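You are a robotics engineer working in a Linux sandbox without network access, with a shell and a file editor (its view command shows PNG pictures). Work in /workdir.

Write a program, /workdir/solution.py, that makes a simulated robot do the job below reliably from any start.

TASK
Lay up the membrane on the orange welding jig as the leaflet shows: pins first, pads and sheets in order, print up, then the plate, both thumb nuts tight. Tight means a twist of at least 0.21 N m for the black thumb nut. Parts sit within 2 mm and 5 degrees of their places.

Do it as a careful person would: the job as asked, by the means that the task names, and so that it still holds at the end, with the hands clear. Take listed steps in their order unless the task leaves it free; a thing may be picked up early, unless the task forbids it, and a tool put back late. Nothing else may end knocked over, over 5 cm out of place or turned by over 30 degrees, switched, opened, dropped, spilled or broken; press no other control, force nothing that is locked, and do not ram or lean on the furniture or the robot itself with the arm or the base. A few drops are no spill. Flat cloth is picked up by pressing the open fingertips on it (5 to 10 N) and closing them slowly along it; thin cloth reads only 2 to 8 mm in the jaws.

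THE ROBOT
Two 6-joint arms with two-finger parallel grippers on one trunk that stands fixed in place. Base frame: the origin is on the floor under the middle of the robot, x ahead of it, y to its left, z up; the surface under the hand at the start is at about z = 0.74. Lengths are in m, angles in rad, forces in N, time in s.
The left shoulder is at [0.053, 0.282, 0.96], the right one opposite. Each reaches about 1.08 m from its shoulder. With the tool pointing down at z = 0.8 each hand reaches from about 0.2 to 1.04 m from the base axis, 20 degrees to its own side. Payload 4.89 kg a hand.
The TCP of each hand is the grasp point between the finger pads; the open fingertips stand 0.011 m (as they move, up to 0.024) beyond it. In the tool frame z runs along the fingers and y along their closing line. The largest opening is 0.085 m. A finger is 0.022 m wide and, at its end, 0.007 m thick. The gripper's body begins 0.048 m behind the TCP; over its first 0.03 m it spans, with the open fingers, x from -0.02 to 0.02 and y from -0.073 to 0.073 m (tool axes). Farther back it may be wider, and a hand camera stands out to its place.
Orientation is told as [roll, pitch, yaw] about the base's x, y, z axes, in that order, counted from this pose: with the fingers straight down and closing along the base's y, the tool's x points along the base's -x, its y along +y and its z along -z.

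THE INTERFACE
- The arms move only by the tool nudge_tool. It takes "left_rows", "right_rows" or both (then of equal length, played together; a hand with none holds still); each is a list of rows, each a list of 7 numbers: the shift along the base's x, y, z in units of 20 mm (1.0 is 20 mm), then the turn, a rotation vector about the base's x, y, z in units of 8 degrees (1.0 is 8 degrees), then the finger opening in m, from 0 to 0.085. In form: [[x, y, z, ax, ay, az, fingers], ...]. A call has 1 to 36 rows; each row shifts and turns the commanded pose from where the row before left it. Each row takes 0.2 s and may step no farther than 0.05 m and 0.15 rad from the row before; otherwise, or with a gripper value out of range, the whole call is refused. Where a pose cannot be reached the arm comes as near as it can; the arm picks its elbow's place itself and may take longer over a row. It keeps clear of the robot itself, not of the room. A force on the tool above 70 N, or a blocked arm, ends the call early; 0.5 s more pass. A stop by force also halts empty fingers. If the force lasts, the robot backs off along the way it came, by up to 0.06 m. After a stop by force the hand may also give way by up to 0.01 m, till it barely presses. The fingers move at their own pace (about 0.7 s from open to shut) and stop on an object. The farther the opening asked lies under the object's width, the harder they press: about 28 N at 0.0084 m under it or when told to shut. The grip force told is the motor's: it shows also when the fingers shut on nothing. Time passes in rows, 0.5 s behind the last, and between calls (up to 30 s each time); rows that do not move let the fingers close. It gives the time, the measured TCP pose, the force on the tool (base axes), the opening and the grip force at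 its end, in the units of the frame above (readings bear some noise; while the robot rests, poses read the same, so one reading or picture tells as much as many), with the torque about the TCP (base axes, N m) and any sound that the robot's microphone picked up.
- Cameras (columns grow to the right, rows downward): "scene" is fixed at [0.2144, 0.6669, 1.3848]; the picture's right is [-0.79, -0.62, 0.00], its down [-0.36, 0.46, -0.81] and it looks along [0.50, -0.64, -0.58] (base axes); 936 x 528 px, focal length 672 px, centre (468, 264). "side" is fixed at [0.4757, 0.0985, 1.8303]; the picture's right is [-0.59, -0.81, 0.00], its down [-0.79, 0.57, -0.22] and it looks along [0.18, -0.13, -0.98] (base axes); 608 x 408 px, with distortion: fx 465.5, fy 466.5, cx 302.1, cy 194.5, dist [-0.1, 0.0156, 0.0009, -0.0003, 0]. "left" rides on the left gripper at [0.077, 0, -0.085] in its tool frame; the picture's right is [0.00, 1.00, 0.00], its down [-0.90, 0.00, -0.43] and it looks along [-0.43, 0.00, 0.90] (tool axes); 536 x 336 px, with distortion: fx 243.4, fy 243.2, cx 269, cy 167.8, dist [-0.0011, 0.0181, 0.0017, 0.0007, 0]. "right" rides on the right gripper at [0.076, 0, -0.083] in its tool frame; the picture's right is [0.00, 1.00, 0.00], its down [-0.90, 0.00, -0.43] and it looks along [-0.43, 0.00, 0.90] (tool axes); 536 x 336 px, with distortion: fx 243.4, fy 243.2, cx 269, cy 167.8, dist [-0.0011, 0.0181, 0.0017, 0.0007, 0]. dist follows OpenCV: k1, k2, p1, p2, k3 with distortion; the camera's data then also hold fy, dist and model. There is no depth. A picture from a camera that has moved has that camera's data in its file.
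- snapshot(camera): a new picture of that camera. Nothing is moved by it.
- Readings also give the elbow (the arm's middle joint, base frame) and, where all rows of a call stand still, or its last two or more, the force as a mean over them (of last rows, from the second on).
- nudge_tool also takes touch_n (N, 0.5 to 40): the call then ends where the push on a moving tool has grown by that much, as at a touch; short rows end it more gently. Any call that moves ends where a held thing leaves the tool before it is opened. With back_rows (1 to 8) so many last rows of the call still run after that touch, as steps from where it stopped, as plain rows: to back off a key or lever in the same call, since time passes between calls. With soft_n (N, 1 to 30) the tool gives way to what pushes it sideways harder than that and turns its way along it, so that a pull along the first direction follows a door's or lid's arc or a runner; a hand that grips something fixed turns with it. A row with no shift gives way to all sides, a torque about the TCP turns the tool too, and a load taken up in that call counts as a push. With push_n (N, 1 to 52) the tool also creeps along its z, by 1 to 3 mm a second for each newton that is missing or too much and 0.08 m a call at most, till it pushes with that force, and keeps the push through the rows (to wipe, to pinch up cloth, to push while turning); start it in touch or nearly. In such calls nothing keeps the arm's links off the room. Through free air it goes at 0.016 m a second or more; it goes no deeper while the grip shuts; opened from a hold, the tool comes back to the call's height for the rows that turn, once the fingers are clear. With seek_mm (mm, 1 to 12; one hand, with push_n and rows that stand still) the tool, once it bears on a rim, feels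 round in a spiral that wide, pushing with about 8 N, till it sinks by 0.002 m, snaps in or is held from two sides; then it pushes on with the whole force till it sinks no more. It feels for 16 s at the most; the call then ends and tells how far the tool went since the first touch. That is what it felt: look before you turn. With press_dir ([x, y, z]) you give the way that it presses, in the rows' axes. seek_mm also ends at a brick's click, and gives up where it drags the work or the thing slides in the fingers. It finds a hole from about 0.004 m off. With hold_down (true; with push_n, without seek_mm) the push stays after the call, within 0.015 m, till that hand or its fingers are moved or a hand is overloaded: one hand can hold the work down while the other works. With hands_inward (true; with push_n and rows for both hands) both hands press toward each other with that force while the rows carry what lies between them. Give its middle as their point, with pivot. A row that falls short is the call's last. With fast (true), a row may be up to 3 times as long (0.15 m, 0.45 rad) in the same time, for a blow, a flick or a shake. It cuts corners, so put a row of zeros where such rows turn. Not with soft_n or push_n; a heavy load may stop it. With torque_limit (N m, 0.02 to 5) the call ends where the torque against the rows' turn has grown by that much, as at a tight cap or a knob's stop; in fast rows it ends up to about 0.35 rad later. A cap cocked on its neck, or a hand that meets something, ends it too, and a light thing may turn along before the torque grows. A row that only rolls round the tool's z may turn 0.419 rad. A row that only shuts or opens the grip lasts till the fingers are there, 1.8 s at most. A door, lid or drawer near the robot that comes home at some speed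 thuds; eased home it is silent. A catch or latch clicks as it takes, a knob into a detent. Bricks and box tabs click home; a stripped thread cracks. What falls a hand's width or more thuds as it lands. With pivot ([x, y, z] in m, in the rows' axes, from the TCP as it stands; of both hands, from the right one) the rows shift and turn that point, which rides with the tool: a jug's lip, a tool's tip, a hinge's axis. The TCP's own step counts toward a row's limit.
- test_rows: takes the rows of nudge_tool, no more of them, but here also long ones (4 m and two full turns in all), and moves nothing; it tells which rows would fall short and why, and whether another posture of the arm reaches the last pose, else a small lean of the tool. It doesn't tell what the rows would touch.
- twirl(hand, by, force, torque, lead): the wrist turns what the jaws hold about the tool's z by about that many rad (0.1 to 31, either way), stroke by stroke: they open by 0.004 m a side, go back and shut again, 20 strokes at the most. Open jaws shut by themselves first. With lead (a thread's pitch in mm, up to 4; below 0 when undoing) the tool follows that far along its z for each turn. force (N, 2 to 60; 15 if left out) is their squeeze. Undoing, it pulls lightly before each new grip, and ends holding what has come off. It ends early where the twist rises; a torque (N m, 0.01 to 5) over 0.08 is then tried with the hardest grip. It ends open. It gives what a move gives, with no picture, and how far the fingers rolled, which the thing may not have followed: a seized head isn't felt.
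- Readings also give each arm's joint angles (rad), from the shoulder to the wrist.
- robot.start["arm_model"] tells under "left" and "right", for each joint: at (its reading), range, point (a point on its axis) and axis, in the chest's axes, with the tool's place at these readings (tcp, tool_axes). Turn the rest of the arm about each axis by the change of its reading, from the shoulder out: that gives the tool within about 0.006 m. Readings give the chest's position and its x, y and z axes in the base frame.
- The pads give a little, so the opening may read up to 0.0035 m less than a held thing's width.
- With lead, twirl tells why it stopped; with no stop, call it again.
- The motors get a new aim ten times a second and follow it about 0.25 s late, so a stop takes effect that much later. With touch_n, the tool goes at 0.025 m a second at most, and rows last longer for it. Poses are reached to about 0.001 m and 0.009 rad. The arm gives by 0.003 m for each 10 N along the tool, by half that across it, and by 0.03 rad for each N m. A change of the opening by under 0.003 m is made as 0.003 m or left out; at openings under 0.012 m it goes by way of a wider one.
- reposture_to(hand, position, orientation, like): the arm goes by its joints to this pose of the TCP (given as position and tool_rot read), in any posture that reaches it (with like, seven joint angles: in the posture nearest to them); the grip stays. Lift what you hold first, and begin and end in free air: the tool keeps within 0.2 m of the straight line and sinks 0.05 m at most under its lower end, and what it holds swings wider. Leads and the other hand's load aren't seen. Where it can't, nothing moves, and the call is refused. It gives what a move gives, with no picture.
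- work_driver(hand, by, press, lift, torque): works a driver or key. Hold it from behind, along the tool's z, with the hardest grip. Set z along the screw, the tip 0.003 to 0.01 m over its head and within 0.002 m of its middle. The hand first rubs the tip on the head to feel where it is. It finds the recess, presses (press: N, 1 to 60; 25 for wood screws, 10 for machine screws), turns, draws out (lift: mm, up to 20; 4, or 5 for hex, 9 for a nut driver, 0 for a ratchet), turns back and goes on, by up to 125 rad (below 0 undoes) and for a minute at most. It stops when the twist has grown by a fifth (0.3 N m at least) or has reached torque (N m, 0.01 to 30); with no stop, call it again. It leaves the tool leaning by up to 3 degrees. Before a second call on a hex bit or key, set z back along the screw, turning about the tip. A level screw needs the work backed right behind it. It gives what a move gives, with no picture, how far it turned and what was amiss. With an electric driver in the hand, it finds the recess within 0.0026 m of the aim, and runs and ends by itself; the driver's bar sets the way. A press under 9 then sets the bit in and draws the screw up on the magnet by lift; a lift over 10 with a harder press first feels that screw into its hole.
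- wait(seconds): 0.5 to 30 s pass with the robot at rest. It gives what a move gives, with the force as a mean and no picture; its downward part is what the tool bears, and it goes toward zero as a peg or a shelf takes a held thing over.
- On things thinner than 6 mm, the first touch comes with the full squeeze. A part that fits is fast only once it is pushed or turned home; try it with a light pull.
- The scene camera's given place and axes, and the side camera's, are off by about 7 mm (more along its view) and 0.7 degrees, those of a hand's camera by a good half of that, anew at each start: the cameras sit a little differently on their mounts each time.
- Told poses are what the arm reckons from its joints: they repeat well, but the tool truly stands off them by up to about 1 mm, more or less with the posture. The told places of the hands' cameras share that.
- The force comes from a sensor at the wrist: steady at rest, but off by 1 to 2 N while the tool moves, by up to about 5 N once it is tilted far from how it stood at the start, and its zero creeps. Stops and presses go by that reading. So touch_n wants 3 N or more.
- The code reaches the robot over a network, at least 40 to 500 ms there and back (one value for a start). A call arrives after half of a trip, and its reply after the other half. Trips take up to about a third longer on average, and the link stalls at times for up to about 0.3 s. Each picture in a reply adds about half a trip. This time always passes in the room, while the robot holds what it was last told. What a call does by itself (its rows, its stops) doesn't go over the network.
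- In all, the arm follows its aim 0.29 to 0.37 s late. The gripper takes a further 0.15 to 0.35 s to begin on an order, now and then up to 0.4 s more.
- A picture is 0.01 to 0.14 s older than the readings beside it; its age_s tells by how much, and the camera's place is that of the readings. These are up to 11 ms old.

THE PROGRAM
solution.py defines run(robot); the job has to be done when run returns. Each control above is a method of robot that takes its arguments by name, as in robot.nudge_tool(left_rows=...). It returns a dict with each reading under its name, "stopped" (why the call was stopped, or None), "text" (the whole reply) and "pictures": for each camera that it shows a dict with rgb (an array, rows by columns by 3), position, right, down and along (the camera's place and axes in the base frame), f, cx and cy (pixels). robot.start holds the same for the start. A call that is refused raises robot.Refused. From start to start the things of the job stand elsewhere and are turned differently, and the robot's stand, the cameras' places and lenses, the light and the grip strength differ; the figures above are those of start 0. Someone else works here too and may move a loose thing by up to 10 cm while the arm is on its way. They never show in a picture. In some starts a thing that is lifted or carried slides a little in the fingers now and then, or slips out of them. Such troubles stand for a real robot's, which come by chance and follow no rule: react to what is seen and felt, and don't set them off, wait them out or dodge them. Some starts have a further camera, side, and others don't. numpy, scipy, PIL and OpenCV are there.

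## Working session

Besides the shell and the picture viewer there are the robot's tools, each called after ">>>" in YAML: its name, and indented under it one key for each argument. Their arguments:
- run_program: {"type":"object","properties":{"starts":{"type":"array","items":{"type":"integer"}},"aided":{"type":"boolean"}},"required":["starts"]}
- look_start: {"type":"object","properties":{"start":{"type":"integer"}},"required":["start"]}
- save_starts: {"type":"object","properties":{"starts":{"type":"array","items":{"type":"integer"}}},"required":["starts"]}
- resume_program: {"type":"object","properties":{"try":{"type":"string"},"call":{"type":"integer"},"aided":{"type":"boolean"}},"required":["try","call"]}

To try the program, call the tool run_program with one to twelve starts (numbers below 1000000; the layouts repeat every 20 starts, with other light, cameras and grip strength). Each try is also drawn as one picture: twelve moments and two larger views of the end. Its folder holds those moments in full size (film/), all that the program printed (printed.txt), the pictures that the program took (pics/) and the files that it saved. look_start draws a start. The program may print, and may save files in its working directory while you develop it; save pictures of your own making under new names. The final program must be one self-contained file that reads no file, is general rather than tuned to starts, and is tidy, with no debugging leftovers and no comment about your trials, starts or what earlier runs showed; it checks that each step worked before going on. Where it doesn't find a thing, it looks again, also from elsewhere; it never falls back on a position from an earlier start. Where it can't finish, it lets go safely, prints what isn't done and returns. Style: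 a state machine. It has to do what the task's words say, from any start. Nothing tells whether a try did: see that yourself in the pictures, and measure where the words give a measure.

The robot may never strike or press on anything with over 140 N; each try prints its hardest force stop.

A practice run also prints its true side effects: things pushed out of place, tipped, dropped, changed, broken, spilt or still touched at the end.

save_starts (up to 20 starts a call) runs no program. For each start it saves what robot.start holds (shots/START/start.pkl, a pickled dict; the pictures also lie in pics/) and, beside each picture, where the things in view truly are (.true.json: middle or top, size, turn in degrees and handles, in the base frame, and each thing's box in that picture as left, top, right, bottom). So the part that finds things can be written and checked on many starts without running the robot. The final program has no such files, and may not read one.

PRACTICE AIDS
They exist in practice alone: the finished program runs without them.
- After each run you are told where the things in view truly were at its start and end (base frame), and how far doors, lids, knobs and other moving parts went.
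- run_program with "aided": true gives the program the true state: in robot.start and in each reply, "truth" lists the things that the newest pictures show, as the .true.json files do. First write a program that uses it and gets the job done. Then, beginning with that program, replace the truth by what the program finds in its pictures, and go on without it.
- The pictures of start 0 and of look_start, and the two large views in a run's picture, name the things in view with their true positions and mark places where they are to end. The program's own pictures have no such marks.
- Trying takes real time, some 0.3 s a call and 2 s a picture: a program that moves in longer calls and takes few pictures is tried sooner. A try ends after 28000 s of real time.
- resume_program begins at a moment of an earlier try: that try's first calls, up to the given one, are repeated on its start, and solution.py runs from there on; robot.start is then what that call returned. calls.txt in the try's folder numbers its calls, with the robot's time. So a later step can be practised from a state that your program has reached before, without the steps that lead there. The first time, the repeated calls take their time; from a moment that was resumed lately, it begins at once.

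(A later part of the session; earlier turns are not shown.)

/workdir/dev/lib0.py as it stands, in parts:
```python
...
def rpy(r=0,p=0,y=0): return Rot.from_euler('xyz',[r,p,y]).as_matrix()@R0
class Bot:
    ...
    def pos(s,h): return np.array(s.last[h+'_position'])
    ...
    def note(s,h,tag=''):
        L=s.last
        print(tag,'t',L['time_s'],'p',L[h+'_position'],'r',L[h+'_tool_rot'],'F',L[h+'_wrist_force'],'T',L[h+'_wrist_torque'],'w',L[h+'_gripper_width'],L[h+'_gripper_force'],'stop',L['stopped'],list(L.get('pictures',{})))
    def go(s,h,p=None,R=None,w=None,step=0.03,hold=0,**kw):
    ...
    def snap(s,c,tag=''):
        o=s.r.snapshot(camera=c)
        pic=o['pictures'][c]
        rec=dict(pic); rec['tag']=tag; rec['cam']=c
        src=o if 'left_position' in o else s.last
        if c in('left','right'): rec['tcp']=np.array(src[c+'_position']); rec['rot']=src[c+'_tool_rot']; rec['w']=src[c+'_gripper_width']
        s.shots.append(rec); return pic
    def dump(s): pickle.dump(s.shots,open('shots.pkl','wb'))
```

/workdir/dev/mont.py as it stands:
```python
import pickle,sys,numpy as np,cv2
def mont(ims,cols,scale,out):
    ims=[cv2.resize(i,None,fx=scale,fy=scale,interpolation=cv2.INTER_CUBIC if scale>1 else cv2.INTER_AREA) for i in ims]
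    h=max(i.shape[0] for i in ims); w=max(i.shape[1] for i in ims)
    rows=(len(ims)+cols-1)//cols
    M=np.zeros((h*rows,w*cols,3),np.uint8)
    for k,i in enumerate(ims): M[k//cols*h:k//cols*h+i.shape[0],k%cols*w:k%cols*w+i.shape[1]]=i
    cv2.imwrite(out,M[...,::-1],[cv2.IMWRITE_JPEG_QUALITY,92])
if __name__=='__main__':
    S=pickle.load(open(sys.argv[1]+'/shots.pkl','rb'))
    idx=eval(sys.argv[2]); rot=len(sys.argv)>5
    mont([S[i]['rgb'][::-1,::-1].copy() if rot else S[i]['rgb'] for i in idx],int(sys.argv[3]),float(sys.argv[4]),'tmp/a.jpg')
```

View /workdir/tmp/a.jpg

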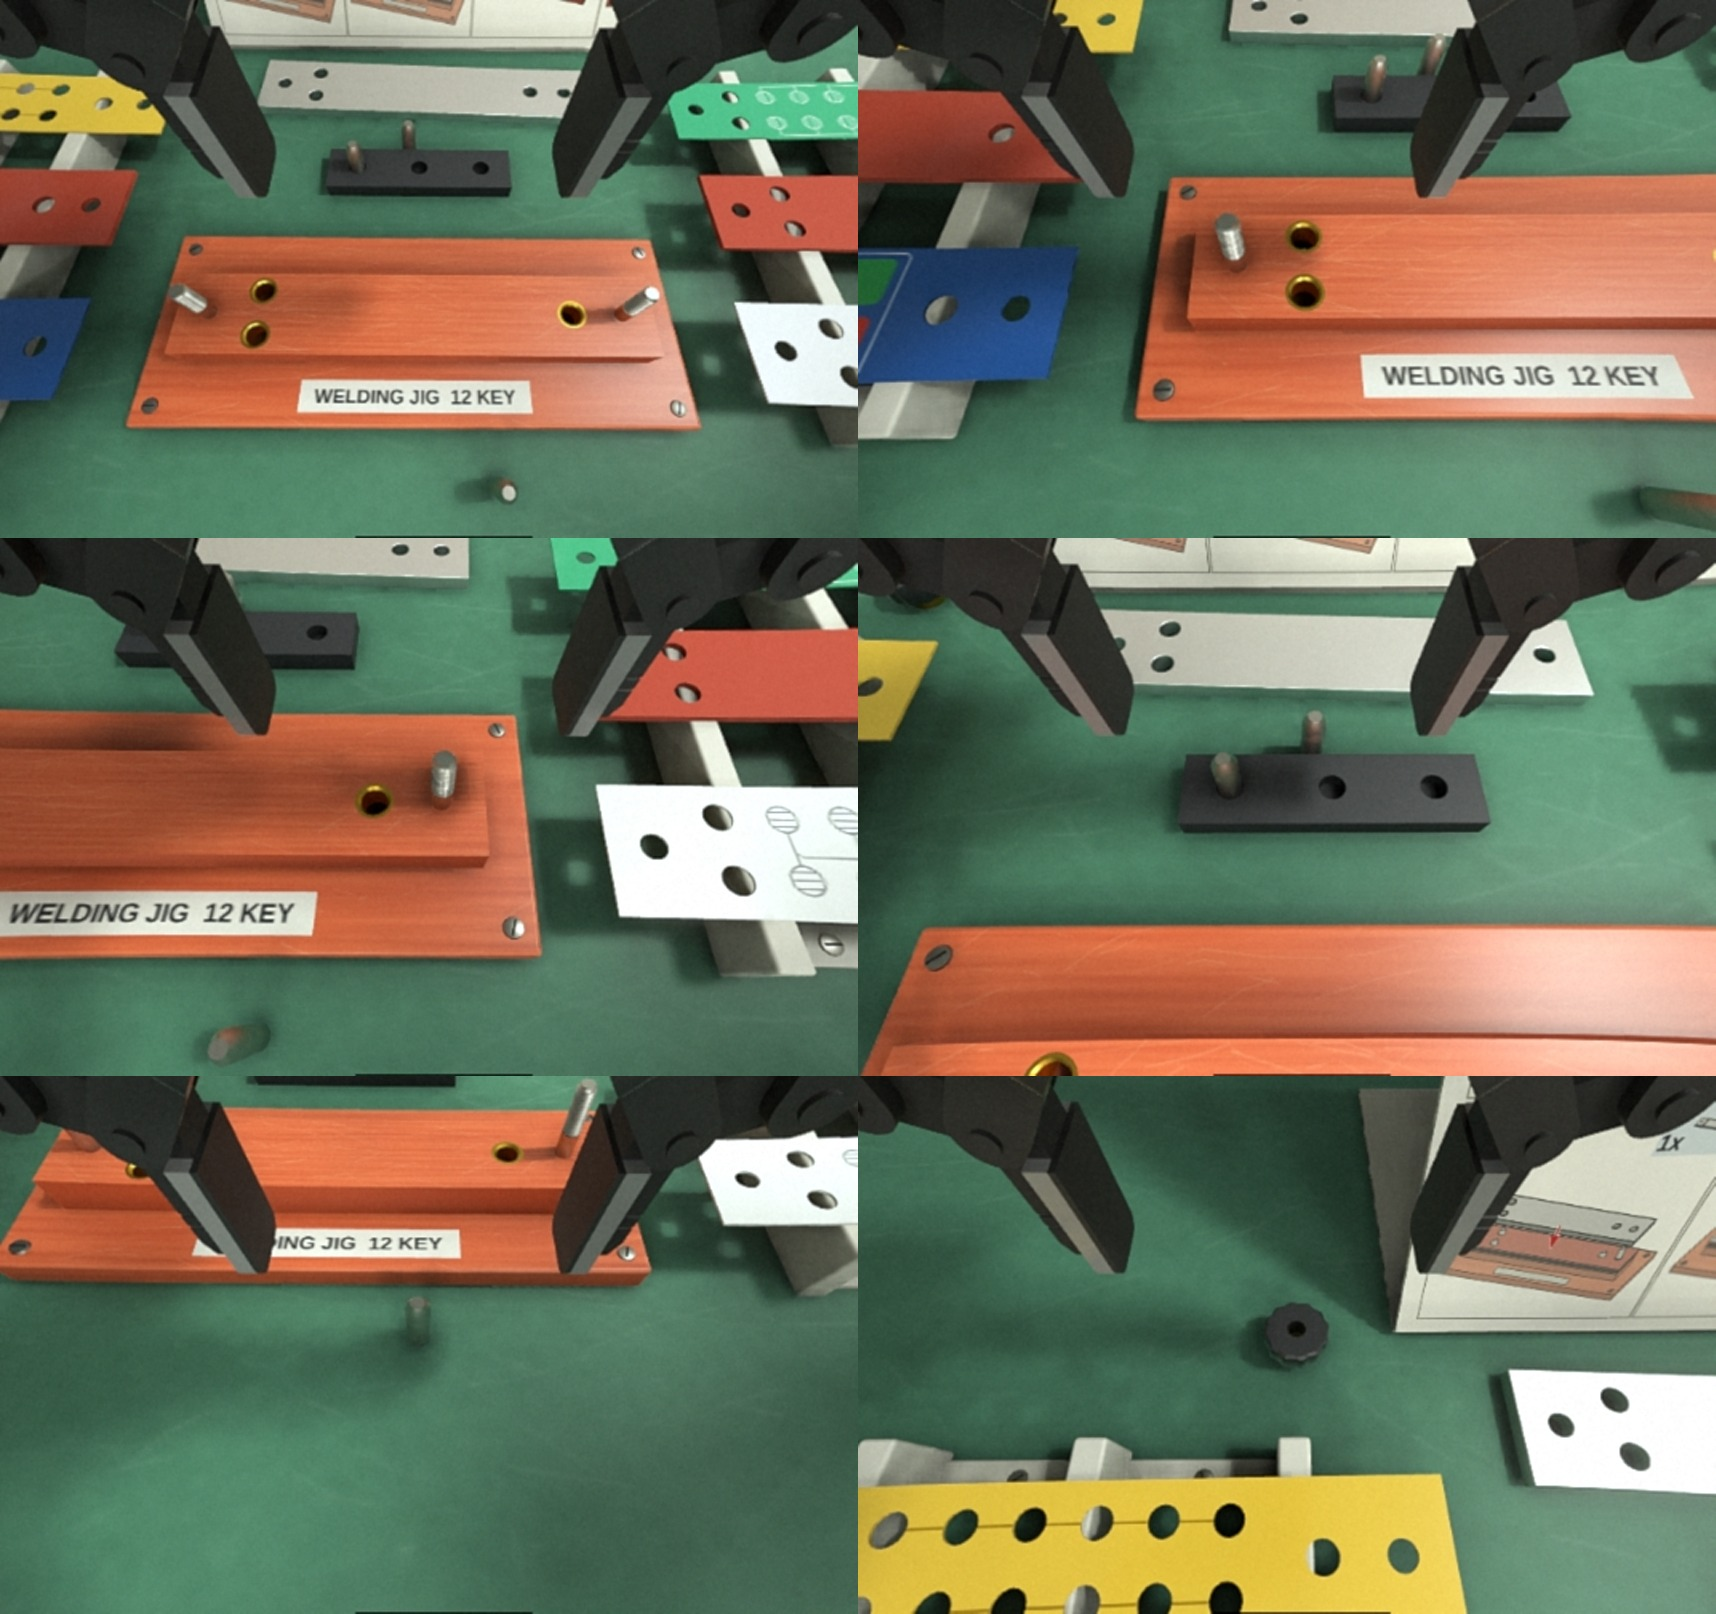

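```bash
cd /workdir; python3 dev/mont.py runs/003_start1 "[12,13,14,16]" 2 1.3 r;
```

```text
(no output)
```

View /workdir/tmp/a.jpg

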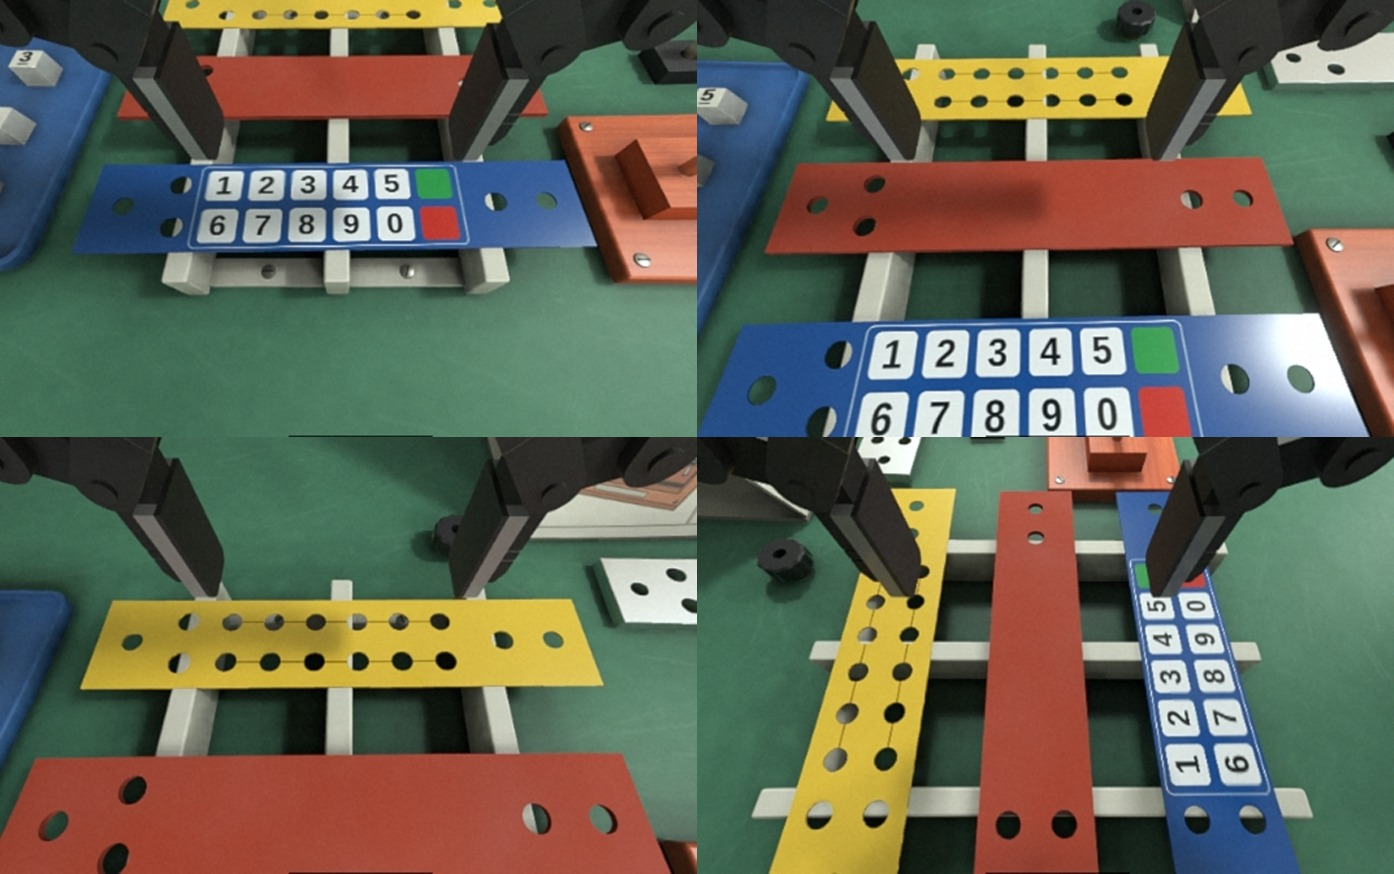

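```bash
cd /workdir; cat > dev/e2.py <<'EOF'
def run(robot):
    b=Bot(robot)
    print(robot.start['truth'])
    b.go('right',[0.5,-0.45,1.05])
    h='left'
    R=rpy(0,0,-np.pi/2+np.radians(1))
    for name,c,ws in (('pad',[0.632,0.314],[0.052,0.049,0.046]),('blue',[0.55,0.312],[0.052,0.049]),('yellow',[0.714,0.31],[0.052,0.049,0.045,0.04])):
        p=np.array([c[0]-0.0004,c[1]+0.024,0.84])
        b.go(h,p,R,w=0.066); b.go(h,p,R); b.snap(h,name)
        p[2]=0.772
        b.go(h,p,R,step=0.01,touch_n=8); b.note(h); b.snap(h,name)
        for w in ws:
            b.go(h,w=w,hold=4); b.note(h); print(b.last['text'].split('chest axes')[1])
        b.snap(h,name)
        p[2]=0.83
        b.go(h,p,R,step=0.01,hold=2); b.note(h); o=robot.snapshot(camera=h); b.snap(h,name); b.snap('scene',name)
        print([t for t in o['truth'] if abs(t['centre'][0]-c[0])<0.02 and t['centre'][1]>0.2] if isinstance(o['truth'],list) else o['truth'])
        p[2]=0.772
        b.go(h,p,R,step=0.01,touch_n=8); b.note(h)
        b.go(h,w=0.066,hold=3); p[2]=0.84;b.go(h,p,R); b.snap(h,name)
    b.dump()
EOF
cat dev/lib0.py dev/e2.py > solution.py
```

```text
(no output)
```

>>> run_program:
  starts: [1]
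  aided: true

```text
start 1: the program ran to its end; ended at 90 s after 52 calls; force stops 0; side effects: none; picture: runs/004_start1/film.png
truly, at the start (base frame, m): silicone pad middle [0.632, 0.314, 0.769], turned -89.0 degrees; green circuit sheet middle [0.714, -0.278, 0.768], turned -91.0 degrees; yellow spacer sheet middle [0.714, 0.31, 0.768], turned -89.0 degrees; white circuit sheet middle [0.55, -0.276, 0.768], turned -91.0 degrees; blue face sheet middle [0.55, 0.312, 0.768], turned -89.0 degrees; silicone pad middle [0.632, -0.28, 0.769], turned -91.0 degrees; pressure plate middle [0.76, 0.015, 0.744], turned -92.0 degrees; register pin middle [0.68, 0.059, 0.758], turned -90.0 degrees; register pin middle [0.702, 0.025, 0.754], turned 26.0 degrees; register pin middle [0.488, -0.024, 0.754], turned -21.0 degrees; black thumb nut middle [0.805, 0.235, 0.749], turned 113.0 degrees; black thumb nut middle [0.399, -0.318, 0.749], turned -126.0 degrees; keycap middle [0.614, 0.522, 0.751], turned -91.0 degrees; keycap middle [0.567, 0.52, 0.751], turned -85.0 degrees; keycap middle [0.665, 0.523, 0.751], turned -88.0 degrees; keycap middle [0.713, 0.521, 0.751], turned -88.0 degrees
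truly, at the end (base frame, m): silicone pad middle [0.632, 0.315, 0.769], turned -90.0 degrees; green circuit sheet middle [0.714, -0.278, 0.768], turned -91.0 degrees; yellow spacer sheet middle [0.714, 0.311, 0.768], turned -89.0 degrees; white circuit sheet middle [0.55, -0.276, 0.768], turned -91.0 degrees; blue face sheet middle [0.55, 0.313, 0.768], turned -89.0 degrees; silicone pad middle [0.632, -0.28, 0.769], turned -91.0 degrees; pressure plate middle [0.76, 0.015, 0.744], turned -92.0 degrees; register pin middle [0.68, 0.059, 0.758], turned -90.0 degrees; register pin middle [0.702, 0.025, 0.754], turned 26.0 degrees; register pin middle [0.488, -0.024, 0.754], turned -21.0 degrees; black thumb nut middle [0.805, 0.235, 0.749], turned 113.0 degrees; black thumb nut middle [0.399, -0.318, 0.749], turned -126.0 degrees; keycap middle [0.713, 0.521, 0.751], turned -88.0 degrees; keycap middle [0.665, 0.523, 0.751], turned -88.0 degrees; keycap middle [0.614, 0.522, 0.751], turned -91.0 degrees; keycap middle [0.567, 0.52, 0.751], turned -85.0 degrees
002, -1.557] F [0.1, -1.0, -0.2] T [0.14, 0.02, 0.03] w 0.0659 0.0 stop None []
 t 42.7 p [0.5497, 0.3358, 0.7714] r [0.0, -0.002, -1.557] F [0.0, -1.2, 0.1] T [0.17, 0.01, 0.03] w 0.0519 0.0 stop None []
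: [[1.0, 0.0, 0.0], [0.0, 1.0, 0.0], [0.0, 0.0, 1.0]]
 t 44.8 p [0.5497, 0.3358, 0.7714] r [0.0, -0.002, -1.557] F [0.2, -0.9, -0.3] T [0.13, 0.04, 0.02] w 0.0496 2.1 stop None []
: [[1.0, 0.0, 0.0], [0.0, 1.0, 0.0], [0.0, 0.0, 1.0]]
 t 48.0 p [0.5494, 0.336, 0.83] r [0.0, -0.002, -1.557] F [-0.4, -1.1, 0.0] T [0.17, -0.05, 0.01] w 0.0496 2.7 stop None []
[{'name': 'blue face sheet', 'centre': [0.55, 0.313, 0.827], 'size': [0.25, 0.05, 0.001], 'yaw': -89.0, 'tilt': 0, 'foot_top_z': [0.827, 0.828]}, {'name': 'keycap', 'centre': [0.567, 0.52, 0.751], 'size': [0.018, 0.018, 0.015], 'yaw': -85.0, 'tilt': 0, 'foot_top_z': [0.744, 0.759]}, {'name': 'keycap', 'centre': [0.565, 0.574, 0.751], 'size': [0.018, 0.018, 0.015], 'yaw': -91.0, 'tilt': 0, 'foot_top_z': [0.744, 0.759]}]
 t 53.3 p [0.5501, 0.3362, 0.7719] r [0.004, 0.003, -1.55] F [-0.3, -1.1, 1.0] T [0.14, -0.04, 0.04] w 0.0496 2.3 stop None []
 t 66.0 p [0.7139, 0.3341, 0.772] r [0.003, -0.001, -1.55] F [0.7, -0.4, 0.6] T [0.04, 0.1, 0.02] w 0.0664 0.1 stop None []
 t 69.1 p [0.714, 0.3341, 0.772] r [0.003, -0.001, -1.55] F [0.6, -0.6, 0.4] T [0.09, 0.08, 0.02] w 0.0524 0.1 stop None []
: [[1.0, 0.0, 0.0], [0.0, 1.0, 0.0], [0.0, 0.0, 1.0]]
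 t 71.2 p [0.714, 0.3341, 0.772] r [0.003, -0.001, -1.55] F [0.4, -0.5, 0.3] T [0.05, 0.05, 0.02] w 0.0496 0.7 stop None []
: [[1.0, 0.0, 0.0], [0.0, 1.0, 0.0], [0.0, 0.0, 1.0]]
 t 73.6 p [0.714, 0.3341, 0.7722] r [0.003, -0.001, -1.55] F [0.2, -0.4, 1.1] T [0.09, 0.07, 0.04] w 0.0496 20.4 stop None []
: [[1.0, 0.0, 0.0], [0.0, 1.0, 0.0], [0.0, 0.0, 1.0]]
 t 76.1 p [0.714, 0.3341, 0.7722] r [0.003, -0.001, -1.55] F [0.5, -0.6, 0.6] T [0.12, 0.06, 0.04] w 0.0496 39.4 stop None []
: [[1.0, 0.0, 0.0], [0.0, 1.0, 0.0], [0.0, 0.0, 1.0]]
 t 79.4 p [0.7129, 0.3337, 0.8305] r [-0.002, -0.007, -1.559] F [0.3, -0.7, 0.4] T [0.1, 0.06, -0.01] w 0.0496 38.2 stop None []
[{'name': 'yellow spacer sheet', 'centre': [0.713, 0.31, 0.826], 'size': [0.25, 0.05, 0.001], 'yaw': -90.0, 'tilt': 0, 'foot_top_z': [0.825, 0.828]}, {'name': 'keycap', 'centre': [0.713, 0.521, 0.751], 'size': [0.018, 0.018, 0.015], 'yaw': -88.0, 'tilt': 0, 'foot_top_z': [0.744, 0.759]}]
 t 84.7 p [0.7138, 0.3346, 0.7725] r [-0.001, 0.001, -1.55] F [0.1, -1.3, 2.7] T [-0.15, -0.08, 0.04] w 0.0496 38.1 stop None []
```

```bash
cd /workdir; tail -n +2 runs/004_start1/printed.txt | head -14 | cut -c1-330; python3 dev/mont.py runs/004_start1 "[2,3,4,9,15,16]" 2 1.2 r;
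```

```text
 t 11.5 p [0.6318, 0.3377, 0.7721] r [0.002, 0.0, -1.55] F [-0.4, -0.8, 0.2] T [0.11, -0.05, 0.03] w 0.0664 0.0 stop None []
 t 14.6 p [0.6319, 0.3377, 0.7723] r [0.002, 0.0, -1.55] F [-0.4, -0.9, 0.4] T [0.12, -0.04, 0.04] w 0.0524 0.0 stop None []
: [[1.0, 0.0, 0.0], [0.0, 1.0, 0.0], [0.0, 0.0, 1.0]]
 t 16.7 p [0.6319, 0.3377, 0.7723] r [0.002, 0.0, -1.55] F [-0.5, -0.6, 0.5] T [0.08, -0.04, 0.04] w 0.0496 0.8 stop None []
: [[1.0, 0.0, 0.0], [0.0, 1.0, 0.0], [0.0, 0.0, 1.0]]
 t 19.2 p [0.6318, 0.3377, 0.7724] r [0.002, 0.0, -1.552] F [-0.1, -1.1, 0.5] T [0.17, -0.02, 0.03] w 0.0496 13.0 stop None []
: [[1.0, 0.0, 0.0], [0.0, 1.0, 0.0], [0.0, 0.0, 1.0]]
 t 22.5 p [0.6316, 0.3382, 0.8298] r [0.002, 0.0, -1.55] F [-0.1, -0.5, -0.5] T [0.08, -0.01, 0.01] w 0.0496 13.2 stop None []
[{'name': 'silicone pad', 'centre': [0.632, 0.315, 0.827], 'size': [0.25, 0.05, 0.003], 'yaw': -89.0, 'tilt': 0, 'foot_top_z': [0.825, 0.828]}, {'name': 'keycap', 'centre': [0.614, 0.522, 0.751], 'size': [0.018, 0.018, 0.015], 'yaw': -91.0, 'tilt': 0, 'foot_top_z': [0.744, 0.759]}]
 t 27.7 p [0.6318, 0.3383, 0.7723] r [0.001, 0.0, -1.552] F [-0.1, -0.3, 1.1] T [0.12, 0.04, 0.05] w 0.0496 12.4 stop None []
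 t 39.6 p [0.5498, 0.3358, 0.7715] r [0.001, -0.002, -1.557] F [0.1, -1.0, -0.2] T [0.14, 0.02, 0.03] w 0.0659 0.0 stop None []
 t 42.7 p [0.5497, 0.3358, 0.7714] r [0.0, -0.002, -1.557] F [0.0, -1.2, 0.1] T [0.17, 0.01, 0.03] w 0.0519 0.0 stop None []
: [[1.0, 0.0, 0.0], [0.0, 1.0, 0.0], [0.0, 0.0, 1.0]]
 t 44.8 p [0.5497, 0.3358, 0.7714] r [0.0, -0.002, -1.557] F [0.2, -0.9, -0.3] T [0.13, 0.04, 0.02] w 0.0496 2.1 stop None []
```

View /workdir/tmp/a.jpg

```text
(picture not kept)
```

```bash
cd /workdir; cat > dev/vis0.py <<'EOF'
import numpy as np, cv2, pickle
from scipy.spatial.transform import Rotation as Rot
from scipy.optimize import least_squares
class View:
    def __init__(s,pic,cal=None):
        s.rgb=pic['rgb']; s.pic=pic
        A=np.array([pic['right'],pic['down'],pic['along']],float).T
        u,_,vt=np.linalg.svd(A); s.A0=u@vt; s.c0=np.array(pic['position'],float)
        s.K=np.array([[pic['f'],0,pic['cx']],[0,pic.get('fy',pic['f']),pic['cy']],[0,0,1.]])
        s.dist=np.array(pic.get('dist',np.zeros(5)),float)
        s.set(np.zeros(6) if cal is None else cal)
    def set(s,cal):
        s.c=s.c0+s.A0@cal[:3]; s.A=s.A0@Rot.from_rotvec(cal[3:6]).as_matrix(); return s
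    def proj(s,P):
        q=(np.asarray(P,float)-s.c)@s.A
        x=q[...,0]/q[...,2]; y=q[...,1]/q[...,2]; r2=x*x+y*y
        k1,k2,p1,p2,k3=s.dist; g=1+r2*(k1+r2*(k2+r2*k3))
        xd=x*g+2*p1*x*y+p2*(r2+2*x*x); yd=y*g+p1*(r2+2*y*y)+2*p2*x*y
        return np.stack([s.K[0,0]*xd+s.K[0,2],s.K[1,1]*yd+s.K[1,2]],-1)
    def ray(s,uv):
        uv=np.asarray(uv,float).reshape(-1,1,2)
        n=cv2.undistortPoints(uv,s.K,s.dist).reshape(-1,2)
        return np.c_[n,np.ones(len(n))]@s.A.T
    def hit(s,uv,z):
        d=s.ray(uv); return s.c+d*((z-s.c[2])/d[:,2])[:,None]
    def ortho(s,x0,x1,y0,y1,z,res):
        xs=np.arange(x1,x0,-res); ys=np.arange(y1,y0,-res)
        X,Y=np.meshgrid(xs,ys,indexing='ij')
        uv=s.proj(np.stack([X,Y,np.full_like(X,z)],-1)).astype(np.float32)
        return cv2.remap(s.rgb,uv[...,0],uv[...,1],cv2.INTER_CUBIC)
EOF
cat > dev/m1.py <<'EOF'
import sys; sys.path.insert(0,'dev')
from vis0 import *
S=pickle.load(open('runs/003_start1/shots.pkl','rb'))
V=[View(s) for s in S]
def px(x,y,col,row):  # montage coords (rotated, 1.6x)
    return (535-((x-858*col+0.5)/1.6-0.5), 335-((y-538*row+0.5)/1.6-0.5))
obs={
 'bA':[(7,px(263,290,0,0)),(8,px(1304,236,1,0))],
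 'bB':[(7,px(255,334,0,0)),(8,px(1305,292,1,0))],
 'bC':[(7,px(572,313,0,0)),(9,px(374,800,0,1)),(11,px(507,1152,0,2))],
 'sFL':[(7,px(196,249,0,0)),(8,px(1188,192,1,0)),(10,px(938,957,1,1))],
 'sNL':[(7,px(150,406,0,0)),(8,px(1164,389,1,0)),(11,px(21,1247,0,2))],
 'sFR':[(7,px(639,253,0,0)),(9,px(496,730,0,1))],
 'sNR':[(7,px(678,408,0,0)),(9,px(513,928,0,1)),(11,px(627,1253,0,2))],
 'studR':[(7,px(652,293,0,0)),(9,px(444,760,0,1)),(11,px(587,1083,0,2))],
 'studL':[(7,px(178,292,0,0)),(8,px(1227,222,1,0))],
 'baseNR':[(7,px(700,430,0,0)),(9,px(541,957,0,1)),(11,px(650,1270,0,2))],
 'baseNL':[(7,px(127,427,0,0)),(8,px(1136,419,1,0))],
 'baseFL':[(7,px(184,237,0,0)),(8,px(1171,178,1,0)),(10,px(922,928,1,1))],
 'baseFR':[(7,px(650,241,0,0)),(9,px(515,716,0,1))],
 'bedNL':[(7,px(165,355,0,0)),(8,px(1188,318,1,0)),(11,px(34,1186,0,2))],
 'bedNR':[(7,px(661,358,0,0)),(9,px(488,857,0,1))],
 'labNL':[(7,px(298,412,0,0)),(8,px(1364,398,1,0))],
 'labFR':[(7,px(528,381,0,0)),(9,px(317,893,0,1)),(11,px(459,1230,0,2))],
 'labNR':[(7,px(532,414,0,0)),(9,px(314,935,0,1)),(11,px(461,1258,0,2))],
 'holdM':[(7,px(419,168,0,0)),(10,px(1332,787,1,1))],
 'holdR':[(7,px(481,169,0,0)),(10,px(1434,787,1,1)),(9,px(317,632,0,1))],
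 'holdNL':[(7,px(326,188,0,0)),(10,px(1178,824,1,1)),(8,px(1333,118,1,0))],
 'holdNR':[(7,px(511,189,0,0)),(10,px(1490,823,1,1)),(9,px(357,652,0,1))],
 'holdFR':[(7,px(508,151,0,0)),(10,px(1474,755,1,1)),(9,px(357,613,0,1))],
 'pinH':[(7,px(352,144,0,0)),(10,px(1224,760,1,1)),(8,px(1379,59,1,0))],
 'pinT':[(7,px(509,493,0,0)),(11,px(418,1304,0,2))],
}
names=list(obs)
def res(x):
    r=[]
    for v in V: v.set(x[:6])
    for k,n in enumerate(names):
        for i,uv in obs[n]: r+=list(V[i].proj(x[6+3*k:9+3*k])-uv)
    r+=list(x[:3]/0.004*0.3)+list(x[3:6]/0.007*0.3)
    r+=list((x[-3:]-[0.488,-0.024,0.769])/0.0005)+list((x[-6:-3]-[0.68,0.059,0.773])/0.0005)
    return np.array(r)
x0=np.r_[np.zeros(6),np.concatenate([V[obs[n][0][0]].hit(obs[n][0][1],0.76)[0] for n in names])]
o=least_squares(res,x0,loss='soft_l1',f_scale=0.5,x_scale=0.001)
np.set_printoptions(precision=4,suppress=True)
print(o.x[:6],np.sqrt(np.mean(o.fun**2)))
for k,n in enumerate(names): print(n,o.x[6+3*k:9+3*k],(o.x[6+3*k:8+3*k]-[0.58,0.017])*1000)
np.save('tmp/cal1.npy',o.x[:6])
EOF
python3 dev/m1.py
```

```text
[-0.0025 -0.0001  0.0011  0.0044 -0.0059 -0.0006] 0.4710161842845941
bA [0.5821 0.0994 0.7688] [ 2.1088 82.435 ]
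bB [0.5584 0.0996 0.7679] [-21.6424  82.6152]
bC [ 0.5702 -0.0645  0.7689] [ -9.7599 -81.539 ]
sFL [0.6153 0.1525 0.7527] [ 35.3316 135.51  ]
sNL [0.5254 0.1525 0.7521] [-54.5925 135.5121]
sFR [ 0.6136 -0.1168  0.7548] [  33.5806 -133.8322]
sNR [ 0.525  -0.1174  0.7531] [ -55.0274 -134.3882]
studR [ 0.5695 -0.0899  0.7997] [ -10.4586 -106.9443]
studL [0.5709 0.1258 0.7967] [ -9.1277 108.8347]
baseNR [ 0.515  -0.1259  0.7533] [ -65.0155 -142.9382]
baseNL [0.5153 0.1626 0.7488] [-64.6843 145.5566]
baseFL [0.6247 0.1623 0.7514] [ 44.6572 145.2537]
baseFR [ 0.6233 -0.127   0.7527] [  43.2519 -143.9602]
bedNL [0.5479 0.1428 0.7667] [-32.13  125.847]
bedNR [ 0.5481 -0.1073  0.7665] [ -31.9028 -124.2619]
labNL [0.5222 0.0775 0.7508] [-57.8166  60.4611]
labFR [ 0.538  -0.0424  0.7526] [-42.0164 -59.3866]
labNR [ 0.5223 -0.043   0.752 ] [-57.7432 -59.9792]
holdM [0.6812 0.0173 0.7494] [101.235    0.2976]
holdR [ 0.68   -0.0247  0.7514] [100.0403 -41.7113]
holdNL [0.6651 0.0802 0.7484] [85.1385 63.1528]
holdNR [ 0.6657 -0.0463  0.7477] [ 85.6858 -63.2983]
holdFR [ 0.6962 -0.045   0.7505] [116.1706 -62.0034]
pinH [0.68   0.0592 0.773 ] [100.0219  42.21  ]
pinT [ 0.488  -0.0242  0.769 ] [-92.0203 -41.2121]
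```

```bash
cd /workdir; cat > dev/m2.py <<'EOF'
import sys; sys.path.insert(0,'dev')
from vis0 import *
from mont import mont
cal=np.load('tmp/cal1.npy')
S=pickle.load(open('runs/003_start1/shots.pkl','rb'))
S2=pickle.load(open('runs/004_start1/shots.pkl','rb'))
def tile(s,cx,cy,z,r=0.03,res=0.00015):
    im=View(s,cal).ortho(cx-r,cx+r,cy-r,cy+r,z,res)
    for k in range(0,int(2*r*1000)+1,2):
        p=int(k*0.001/res); L=14 if k%10==0 else 5
        cv2.line(im,(p,0),(p,L),(0,255,255),1); cv2.line(im,(0,p),(L,p),(0,255,255),1)
    return im
ims=[tile(S[8],0.57,0.107,0.768),tile(S[9],0.57,-0.073,0.768),tile(S2[1],0.632,0.41,0.771),tile(S[15],0.805,0.235,0.757),tile(S[15],0.765,0.11,0.748),tile(S[13],0.632,0.218,0.771)]
mont(ims,3,1,'tmp/a.jpg')
# holes by thresholding
def holes(s,box,z,test):
    res=0.0002
    im=View(s,cal).ortho(*box,z,res).astype(int)
    m=test(im).astype(np.uint8)
    cs,h=cv2.findContours(m,cv2.RETR_CCOMP,cv2.CHAIN_APPROX_NONE)
    for c,hh in zip(cs,h[0]):
        if cv2.contourArea(c)>1000:
            (u,v),(a,b),an=cv2.fitEllipse(c) if hh[3]>=0 else cv2.minAreaRect(c)
            print('hole' if hh[3]>=0 else 'outer',round(box[1]-v*res,4),round(box[3]-u*res,4),round(a*res*1000,1),round(b*res*1000,1))
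print('pad');holes(S[13],(0.6,0.665,0.18,0.45),0.771,lambda i:(i[...,0]-i[...,1])>55)
print('yellow');holes(S[14],(0.68,0.75,0.18,0.45),0.769,lambda i:(i[...,0]-i[...,2])>75)
print('plate');holes(S[15],(0.72,0.80,0.06,0.16),0.748,lambda i:(i[...,0])>170)
EOF
python3 dev/m2.py
```

```text
pad
outer 0.6321 0.3145 51.3 250.4
hole 0.6191 0.3964 10.7 11.4
hole 0.6306 0.4226 10.9 11.7
hole 0.6337 0.2066 10.3 10.4
hole 0.6333 0.2327 11.0 11.1
hole 0.6427 0.3966 11.0 11.7
yellow
outer 0.7145 0.3105 51.1 251.3
hole 0.7016 0.3924 10.7 11.2
hole 0.7023 0.3696 10.1 10.6
hole 0.7027 0.3476 10.1 10.6
hole 0.703 0.3255 10.1 10.5
hole 0.7032 0.3036 10.2 10.8
hole 0.7035 0.2814 10.2 10.5
hole 0.7038 0.2594 10.0 10.4
hole 0.7131 0.4188 10.2 10.6
hole 0.7158 0.2285 10.4 11.1
hole 0.7161 0.2023 10.0 10.2
hole 0.7252 0.3698 10.8 11.3
hole 0.7256 0.3258 10.6 11.2
hole 0.7254 0.3478 10.8 11.3
hole 0.7253 0.3927 10.9 11.5
hole 0.7262 0.3039 10.1 10.9
hole 0.7268 0.2597 9.9 10.3
hole 0.7266 0.2818 10.2 10.6
plate
outer 0.7631 0.1 79.5 50.2
hole 0.751 0.0971 11.4 11.5
hole 0.7639 0.1227 10.6 10.8
hole 0.7751 0.0961 11.5 11.6
```

View /workdir/tmp/a.jpg

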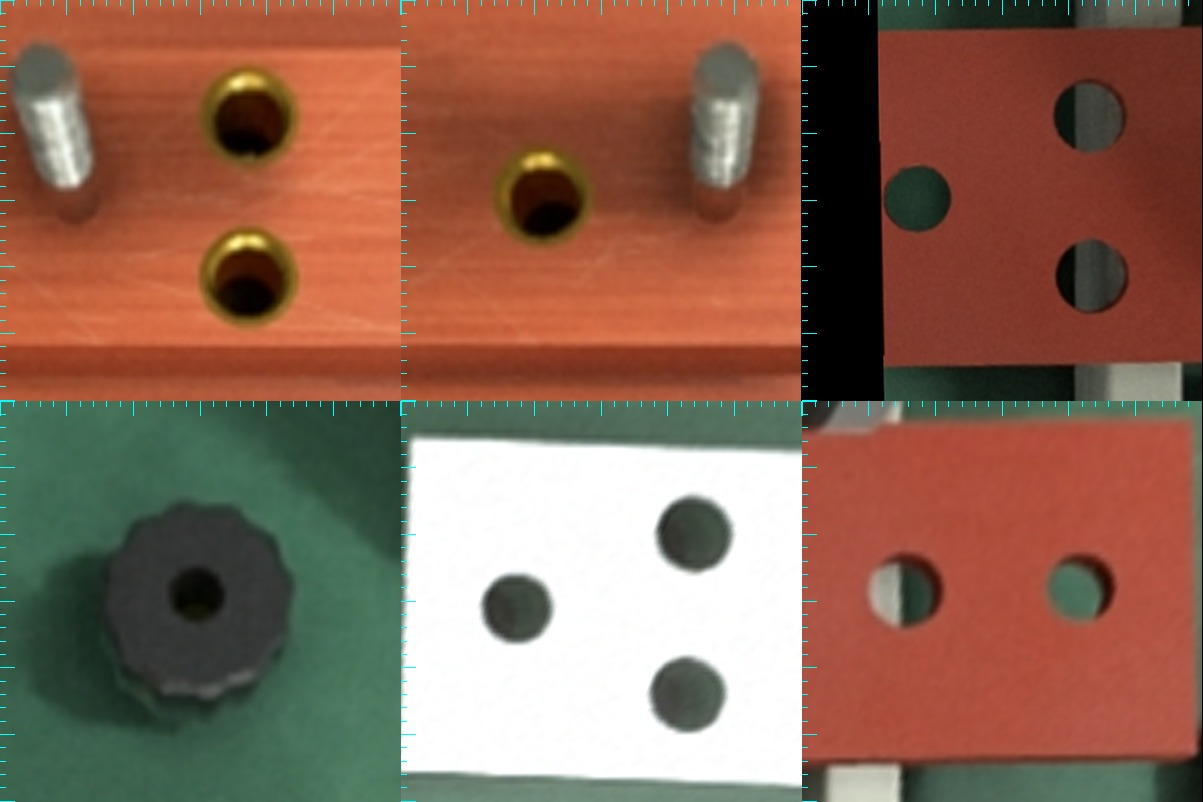

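```bash
cd /workdir; cat > dev/e3.py <<'EOF'
def extra(b): print('   >>',[l for l in b.last['text'].split('\n') if not l.startswith(('left_','right_','chest','time_s'))])
def run(robot):
    b=Bot(robot)
    b.go('right',[0.5,-0.45,1.05])
    h='left'
    R=rpy(0,0,-np.pi/2)
    b.go(h,[0.42,0.15,0.80],R)
    for w in (0.085,0.066,0.05,0.03,0.02,0.01,0.0):
        b.go(h,[0.42,0.15,0.775],R,w=w,hold=3); b.snap(h,'w')
        b.go(h,[0.42,0.15,0.745],R,step=0.002,touch_n=3); b.note(h); extra(b)
        b.go(h,[0.42,0.15,0.775],R)
    print('settle')
    for p in ([0.45,0.1,0.85],[0.57,0.05,0.85]):
        b.go(h,p,R); b.note(h)
        for i in range(4): b.go(h,p,R); b.note(h)
        b.last=robot.wait(seconds=1); b.note(h)
    p=np.array([0.488,-0.024,0.83])
    b.go(h,p,R,w=0.03); b.snap(h,'pin')
    p[2]=0.78; b.go(h,p,R,step=0.01); b.go(h,p,R); b.snap(h,'pin')
    b.go(h,w=0.0,hold=3); b.note(h); b.snap(h,'pin')
    p[2]=0.84; b.go(h,p,R,step=0.01); b.snap(h,'pin')
    p=np.array([0.570,-0.065,0.84]); b.go(h,p,R); p[2]=0.812;b.go(h,p,R); b.go(h,p,R);  b.note(h);b.snap(h,'pin')
    p[2]=0.785; b.go(h,p,R,step=0.002,touch_n=8); b.note(h); extra(b); b.snap(h,'pin')
    b.last=robot.nudge_tool(left_rows=[[0]*7]*3,push_n=12,seek_mm=3); b.note(h); extra(b); b.snap(h,'pin')
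    b.go(h,w=0.017,hold=3); b.note(h); p=b.pos(h); p[2]=0.83; b.go(h,p,R,step=0.01); b.note(h); b.snap(h,'pin'); b.snap('scene')
    print([t for t in robot.snapshot(camera='left')['truth'] if 'pin' in t['name']])
    b.dump()
EOF
cat dev/lib0.py dev/e3.py > solution.py
```

```text
(no output)
```

>>> run_program:
  starts: [1]
  aided: true

```text
start 1: the program ran to its end; ended at 104 s after 64 calls; force stops 0; side effects: none; picture: runs/005_start1/film.png
truly, at the start (base frame, m): silicone pad middle [0.632, 0.314, 0.769], turned -89.0 degrees; green circuit sheet middle [0.714, -0.278, 0.768], turned -91.0 degrees; yellow spacer sheet middle [0.714, 0.31, 0.768], turned -89.0 degrees; white circuit sheet middle [0.55, -0.276, 0.768], turned -91.0 degrees; blue face sheet middle [0.55, 0.312, 0.768], turned -89.0 degrees; silicone pad middle [0.632, -0.28, 0.769], turned -91.0 degrees; pressure plate middle [0.76, 0.015, 0.744], turned -92.0 degrees; register pin middle [0.68, 0.059, 0.758], turned -90.0 degrees; register pin middle [0.702, 0.025, 0.754], turned 26.0 degrees; register pin middle [0.488, -0.024, 0.754], turned -21.0 degrees; black thumb nut middle [0.805, 0.235, 0.749], turned 113.0 degrees; black thumb nut middle [0.399, -0.318, 0.749], turned -126.0 degrees; keycap middle [0.614, 0.522, 0.751], turned -91.0 degrees; keycap middle [0.567, 0.52, 0.751], turned -85.0 degrees; keycap middle [0.665, 0.523, 0.751], turned -88.0 degrees; keycap middle [0.713, 0.521, 0.751], turned -88.0 degrees
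truly, at the end (base frame, m): silicone pad middle [0.632, 0.314, 0.769], turned -89.0 degrees; green circuit sheet middle [0.714, -0.278, 0.768], turned -91.0 degrees; yellow spacer sheet middle [0.714, 0.31, 0.768], turned -89.0 degrees; white circuit sheet middle [0.55, -0.276, 0.768], turned -91.0 degrees; blue face sheet middle [0.55, 0.312, 0.768], turned -89.0 degrees; silicone pad middle [0.632, -0.28, 0.769], turned -91.0 degrees; pressure plate middle [0.76, 0.015, 0.744], turned -92.0 degrees; register pin middle [0.702, 0.025, 0.754], turned 26.0 degrees; register pin middle [0.57, -0.065, 0.77], turned -21.0 degrees; black thumb nut middle [0.805, 0.235, 0.749], turned 113.0 degrees; black thumb nut middle [0.399, -0.318, 0.749], turned -126.0 degrees; leaflet middle [0.907, -0.023, 0.873], turned -90.0 degrees
28.7 stop None []
 t 68.3 p [0.5704, 0.0494, 0.8496] r [-0.002, 0.002, -1.571] F [0.0, -0.4, 0.4] T [0.04, 0.01, 0.01] w 0.0 29.0 stop None []
 t 69.5 p [0.5694, 0.0502, 0.8507] r [0.005, -0.003, -1.571] F [0.2, -0.7, 0.1] T [0.09, 0.02, 0.0] w 0.0 29.0 stop None []
 t 70.8 p [0.5705, 0.0502, 0.8495] r [-0.002, 0.002, -1.571] F [-0.1, -1.2, 0.2] T [0.17, -0.01, 0.02] w 0.0 29.0 stop None []
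 t 72.7 p [0.5704, 0.0501, 0.8496] r [-0.002, 0.002, -1.571] F [-0.1, -1.1, -0.1] T [0.17, -0.02, 0.03] w 0.0 28.5 stop None []
 t 81.8 p [0.4882, -0.0238, 0.7801] r [-0.002, 0.002, -1.571] F [0.5, -1.0, 0.2] T [0.13, 0.07, 0.03] w 0.0099 39.6 stop None []
 t 89.7 p [0.5706, -0.0652, 0.8122] r [0.0, -0.002, -1.569] F [-0.6, -1.1, 0.4] T [0.16, -0.05, 0.03] w 0.0099 40.3 stop None []
 t 92.5 p [0.5704, -0.0647, 0.8064] r [0.0, -0.002, -1.571] F [0.0, -0.6, 1.3] T [0.12, 0.04, 0.03] w 0.0099 40.0 stop stopped in row 7 (left hand): the force on the tool changed by as much as was asked; the commanded pose now lies on the row's line, as far along as the tool got []
   >> ["left joints allow a turn about the tool's z of: [1.92, -4.014]", "stopped in row 7 (left hand): the force on the tool changed by as much as was asked; the commanded pose now lies on the row's line, as far along as the tool got"]
 t 97.4 p [0.5694, -0.0641, 0.7958] r [0.001, 0.0, -1.571] F [0.5, -0.4, 0.8] T [0.09, -0.01, 0.02] w 0.0099 39.2 stop stopped in row 3 (left hand): it sank and bears again, or is held from two sides; the commanded pose is now the measured one []
   >> ["left joints allow a turn about the tool's z of: [1.92, -4.014]", 'the left tool went since the first touch: [-0.0008, 0.0005, -0.0106]', 'stopped in row 3 (left hand): it sank and bears again, or is held from two sides; the commanded pose is now the measured one']
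 t 100.3 p [0.5694, -0.0641, 0.7958] r [0.001, 0.0, -1.571] F [0.1, -0.7, -0.1] T [0.1, 0.01, 0.03] w 0.0176 0.1 stop None []
 t 102.1 p [0.5693, -0.0642, 0.8303] r [0.001, 0.0, -1.571] F [-0.5, -0.6, 0.2] T [0.08, -0.07, 0.01] w 0.0176 0.1 stop None []
[{'name': 'register pin', 'centre': [0.68, 0.059, 0.758], 'size': [0.01, 0.01, 0.029], 'yaw': -90.0, 'tilt': 0, 'foot_top_z': [0.744, 0.773]}, {'name': 'register pin', 'centre': [0.702, 0.025, 0.754], 'size': [0.01, 0.01, 0.029], 'yaw': 26.0, 'tilt': 0, 'foot_top_z': [0.74, 0.769]}, {'name': 'register pin', 'centre': [0.57, -0.065, 0.77], 'size': [0.01, 0.01, 0.029], 'yaw': -21.0, 'tilt': 0, 'foot_top_z': [0.756, 0.785]}]
```

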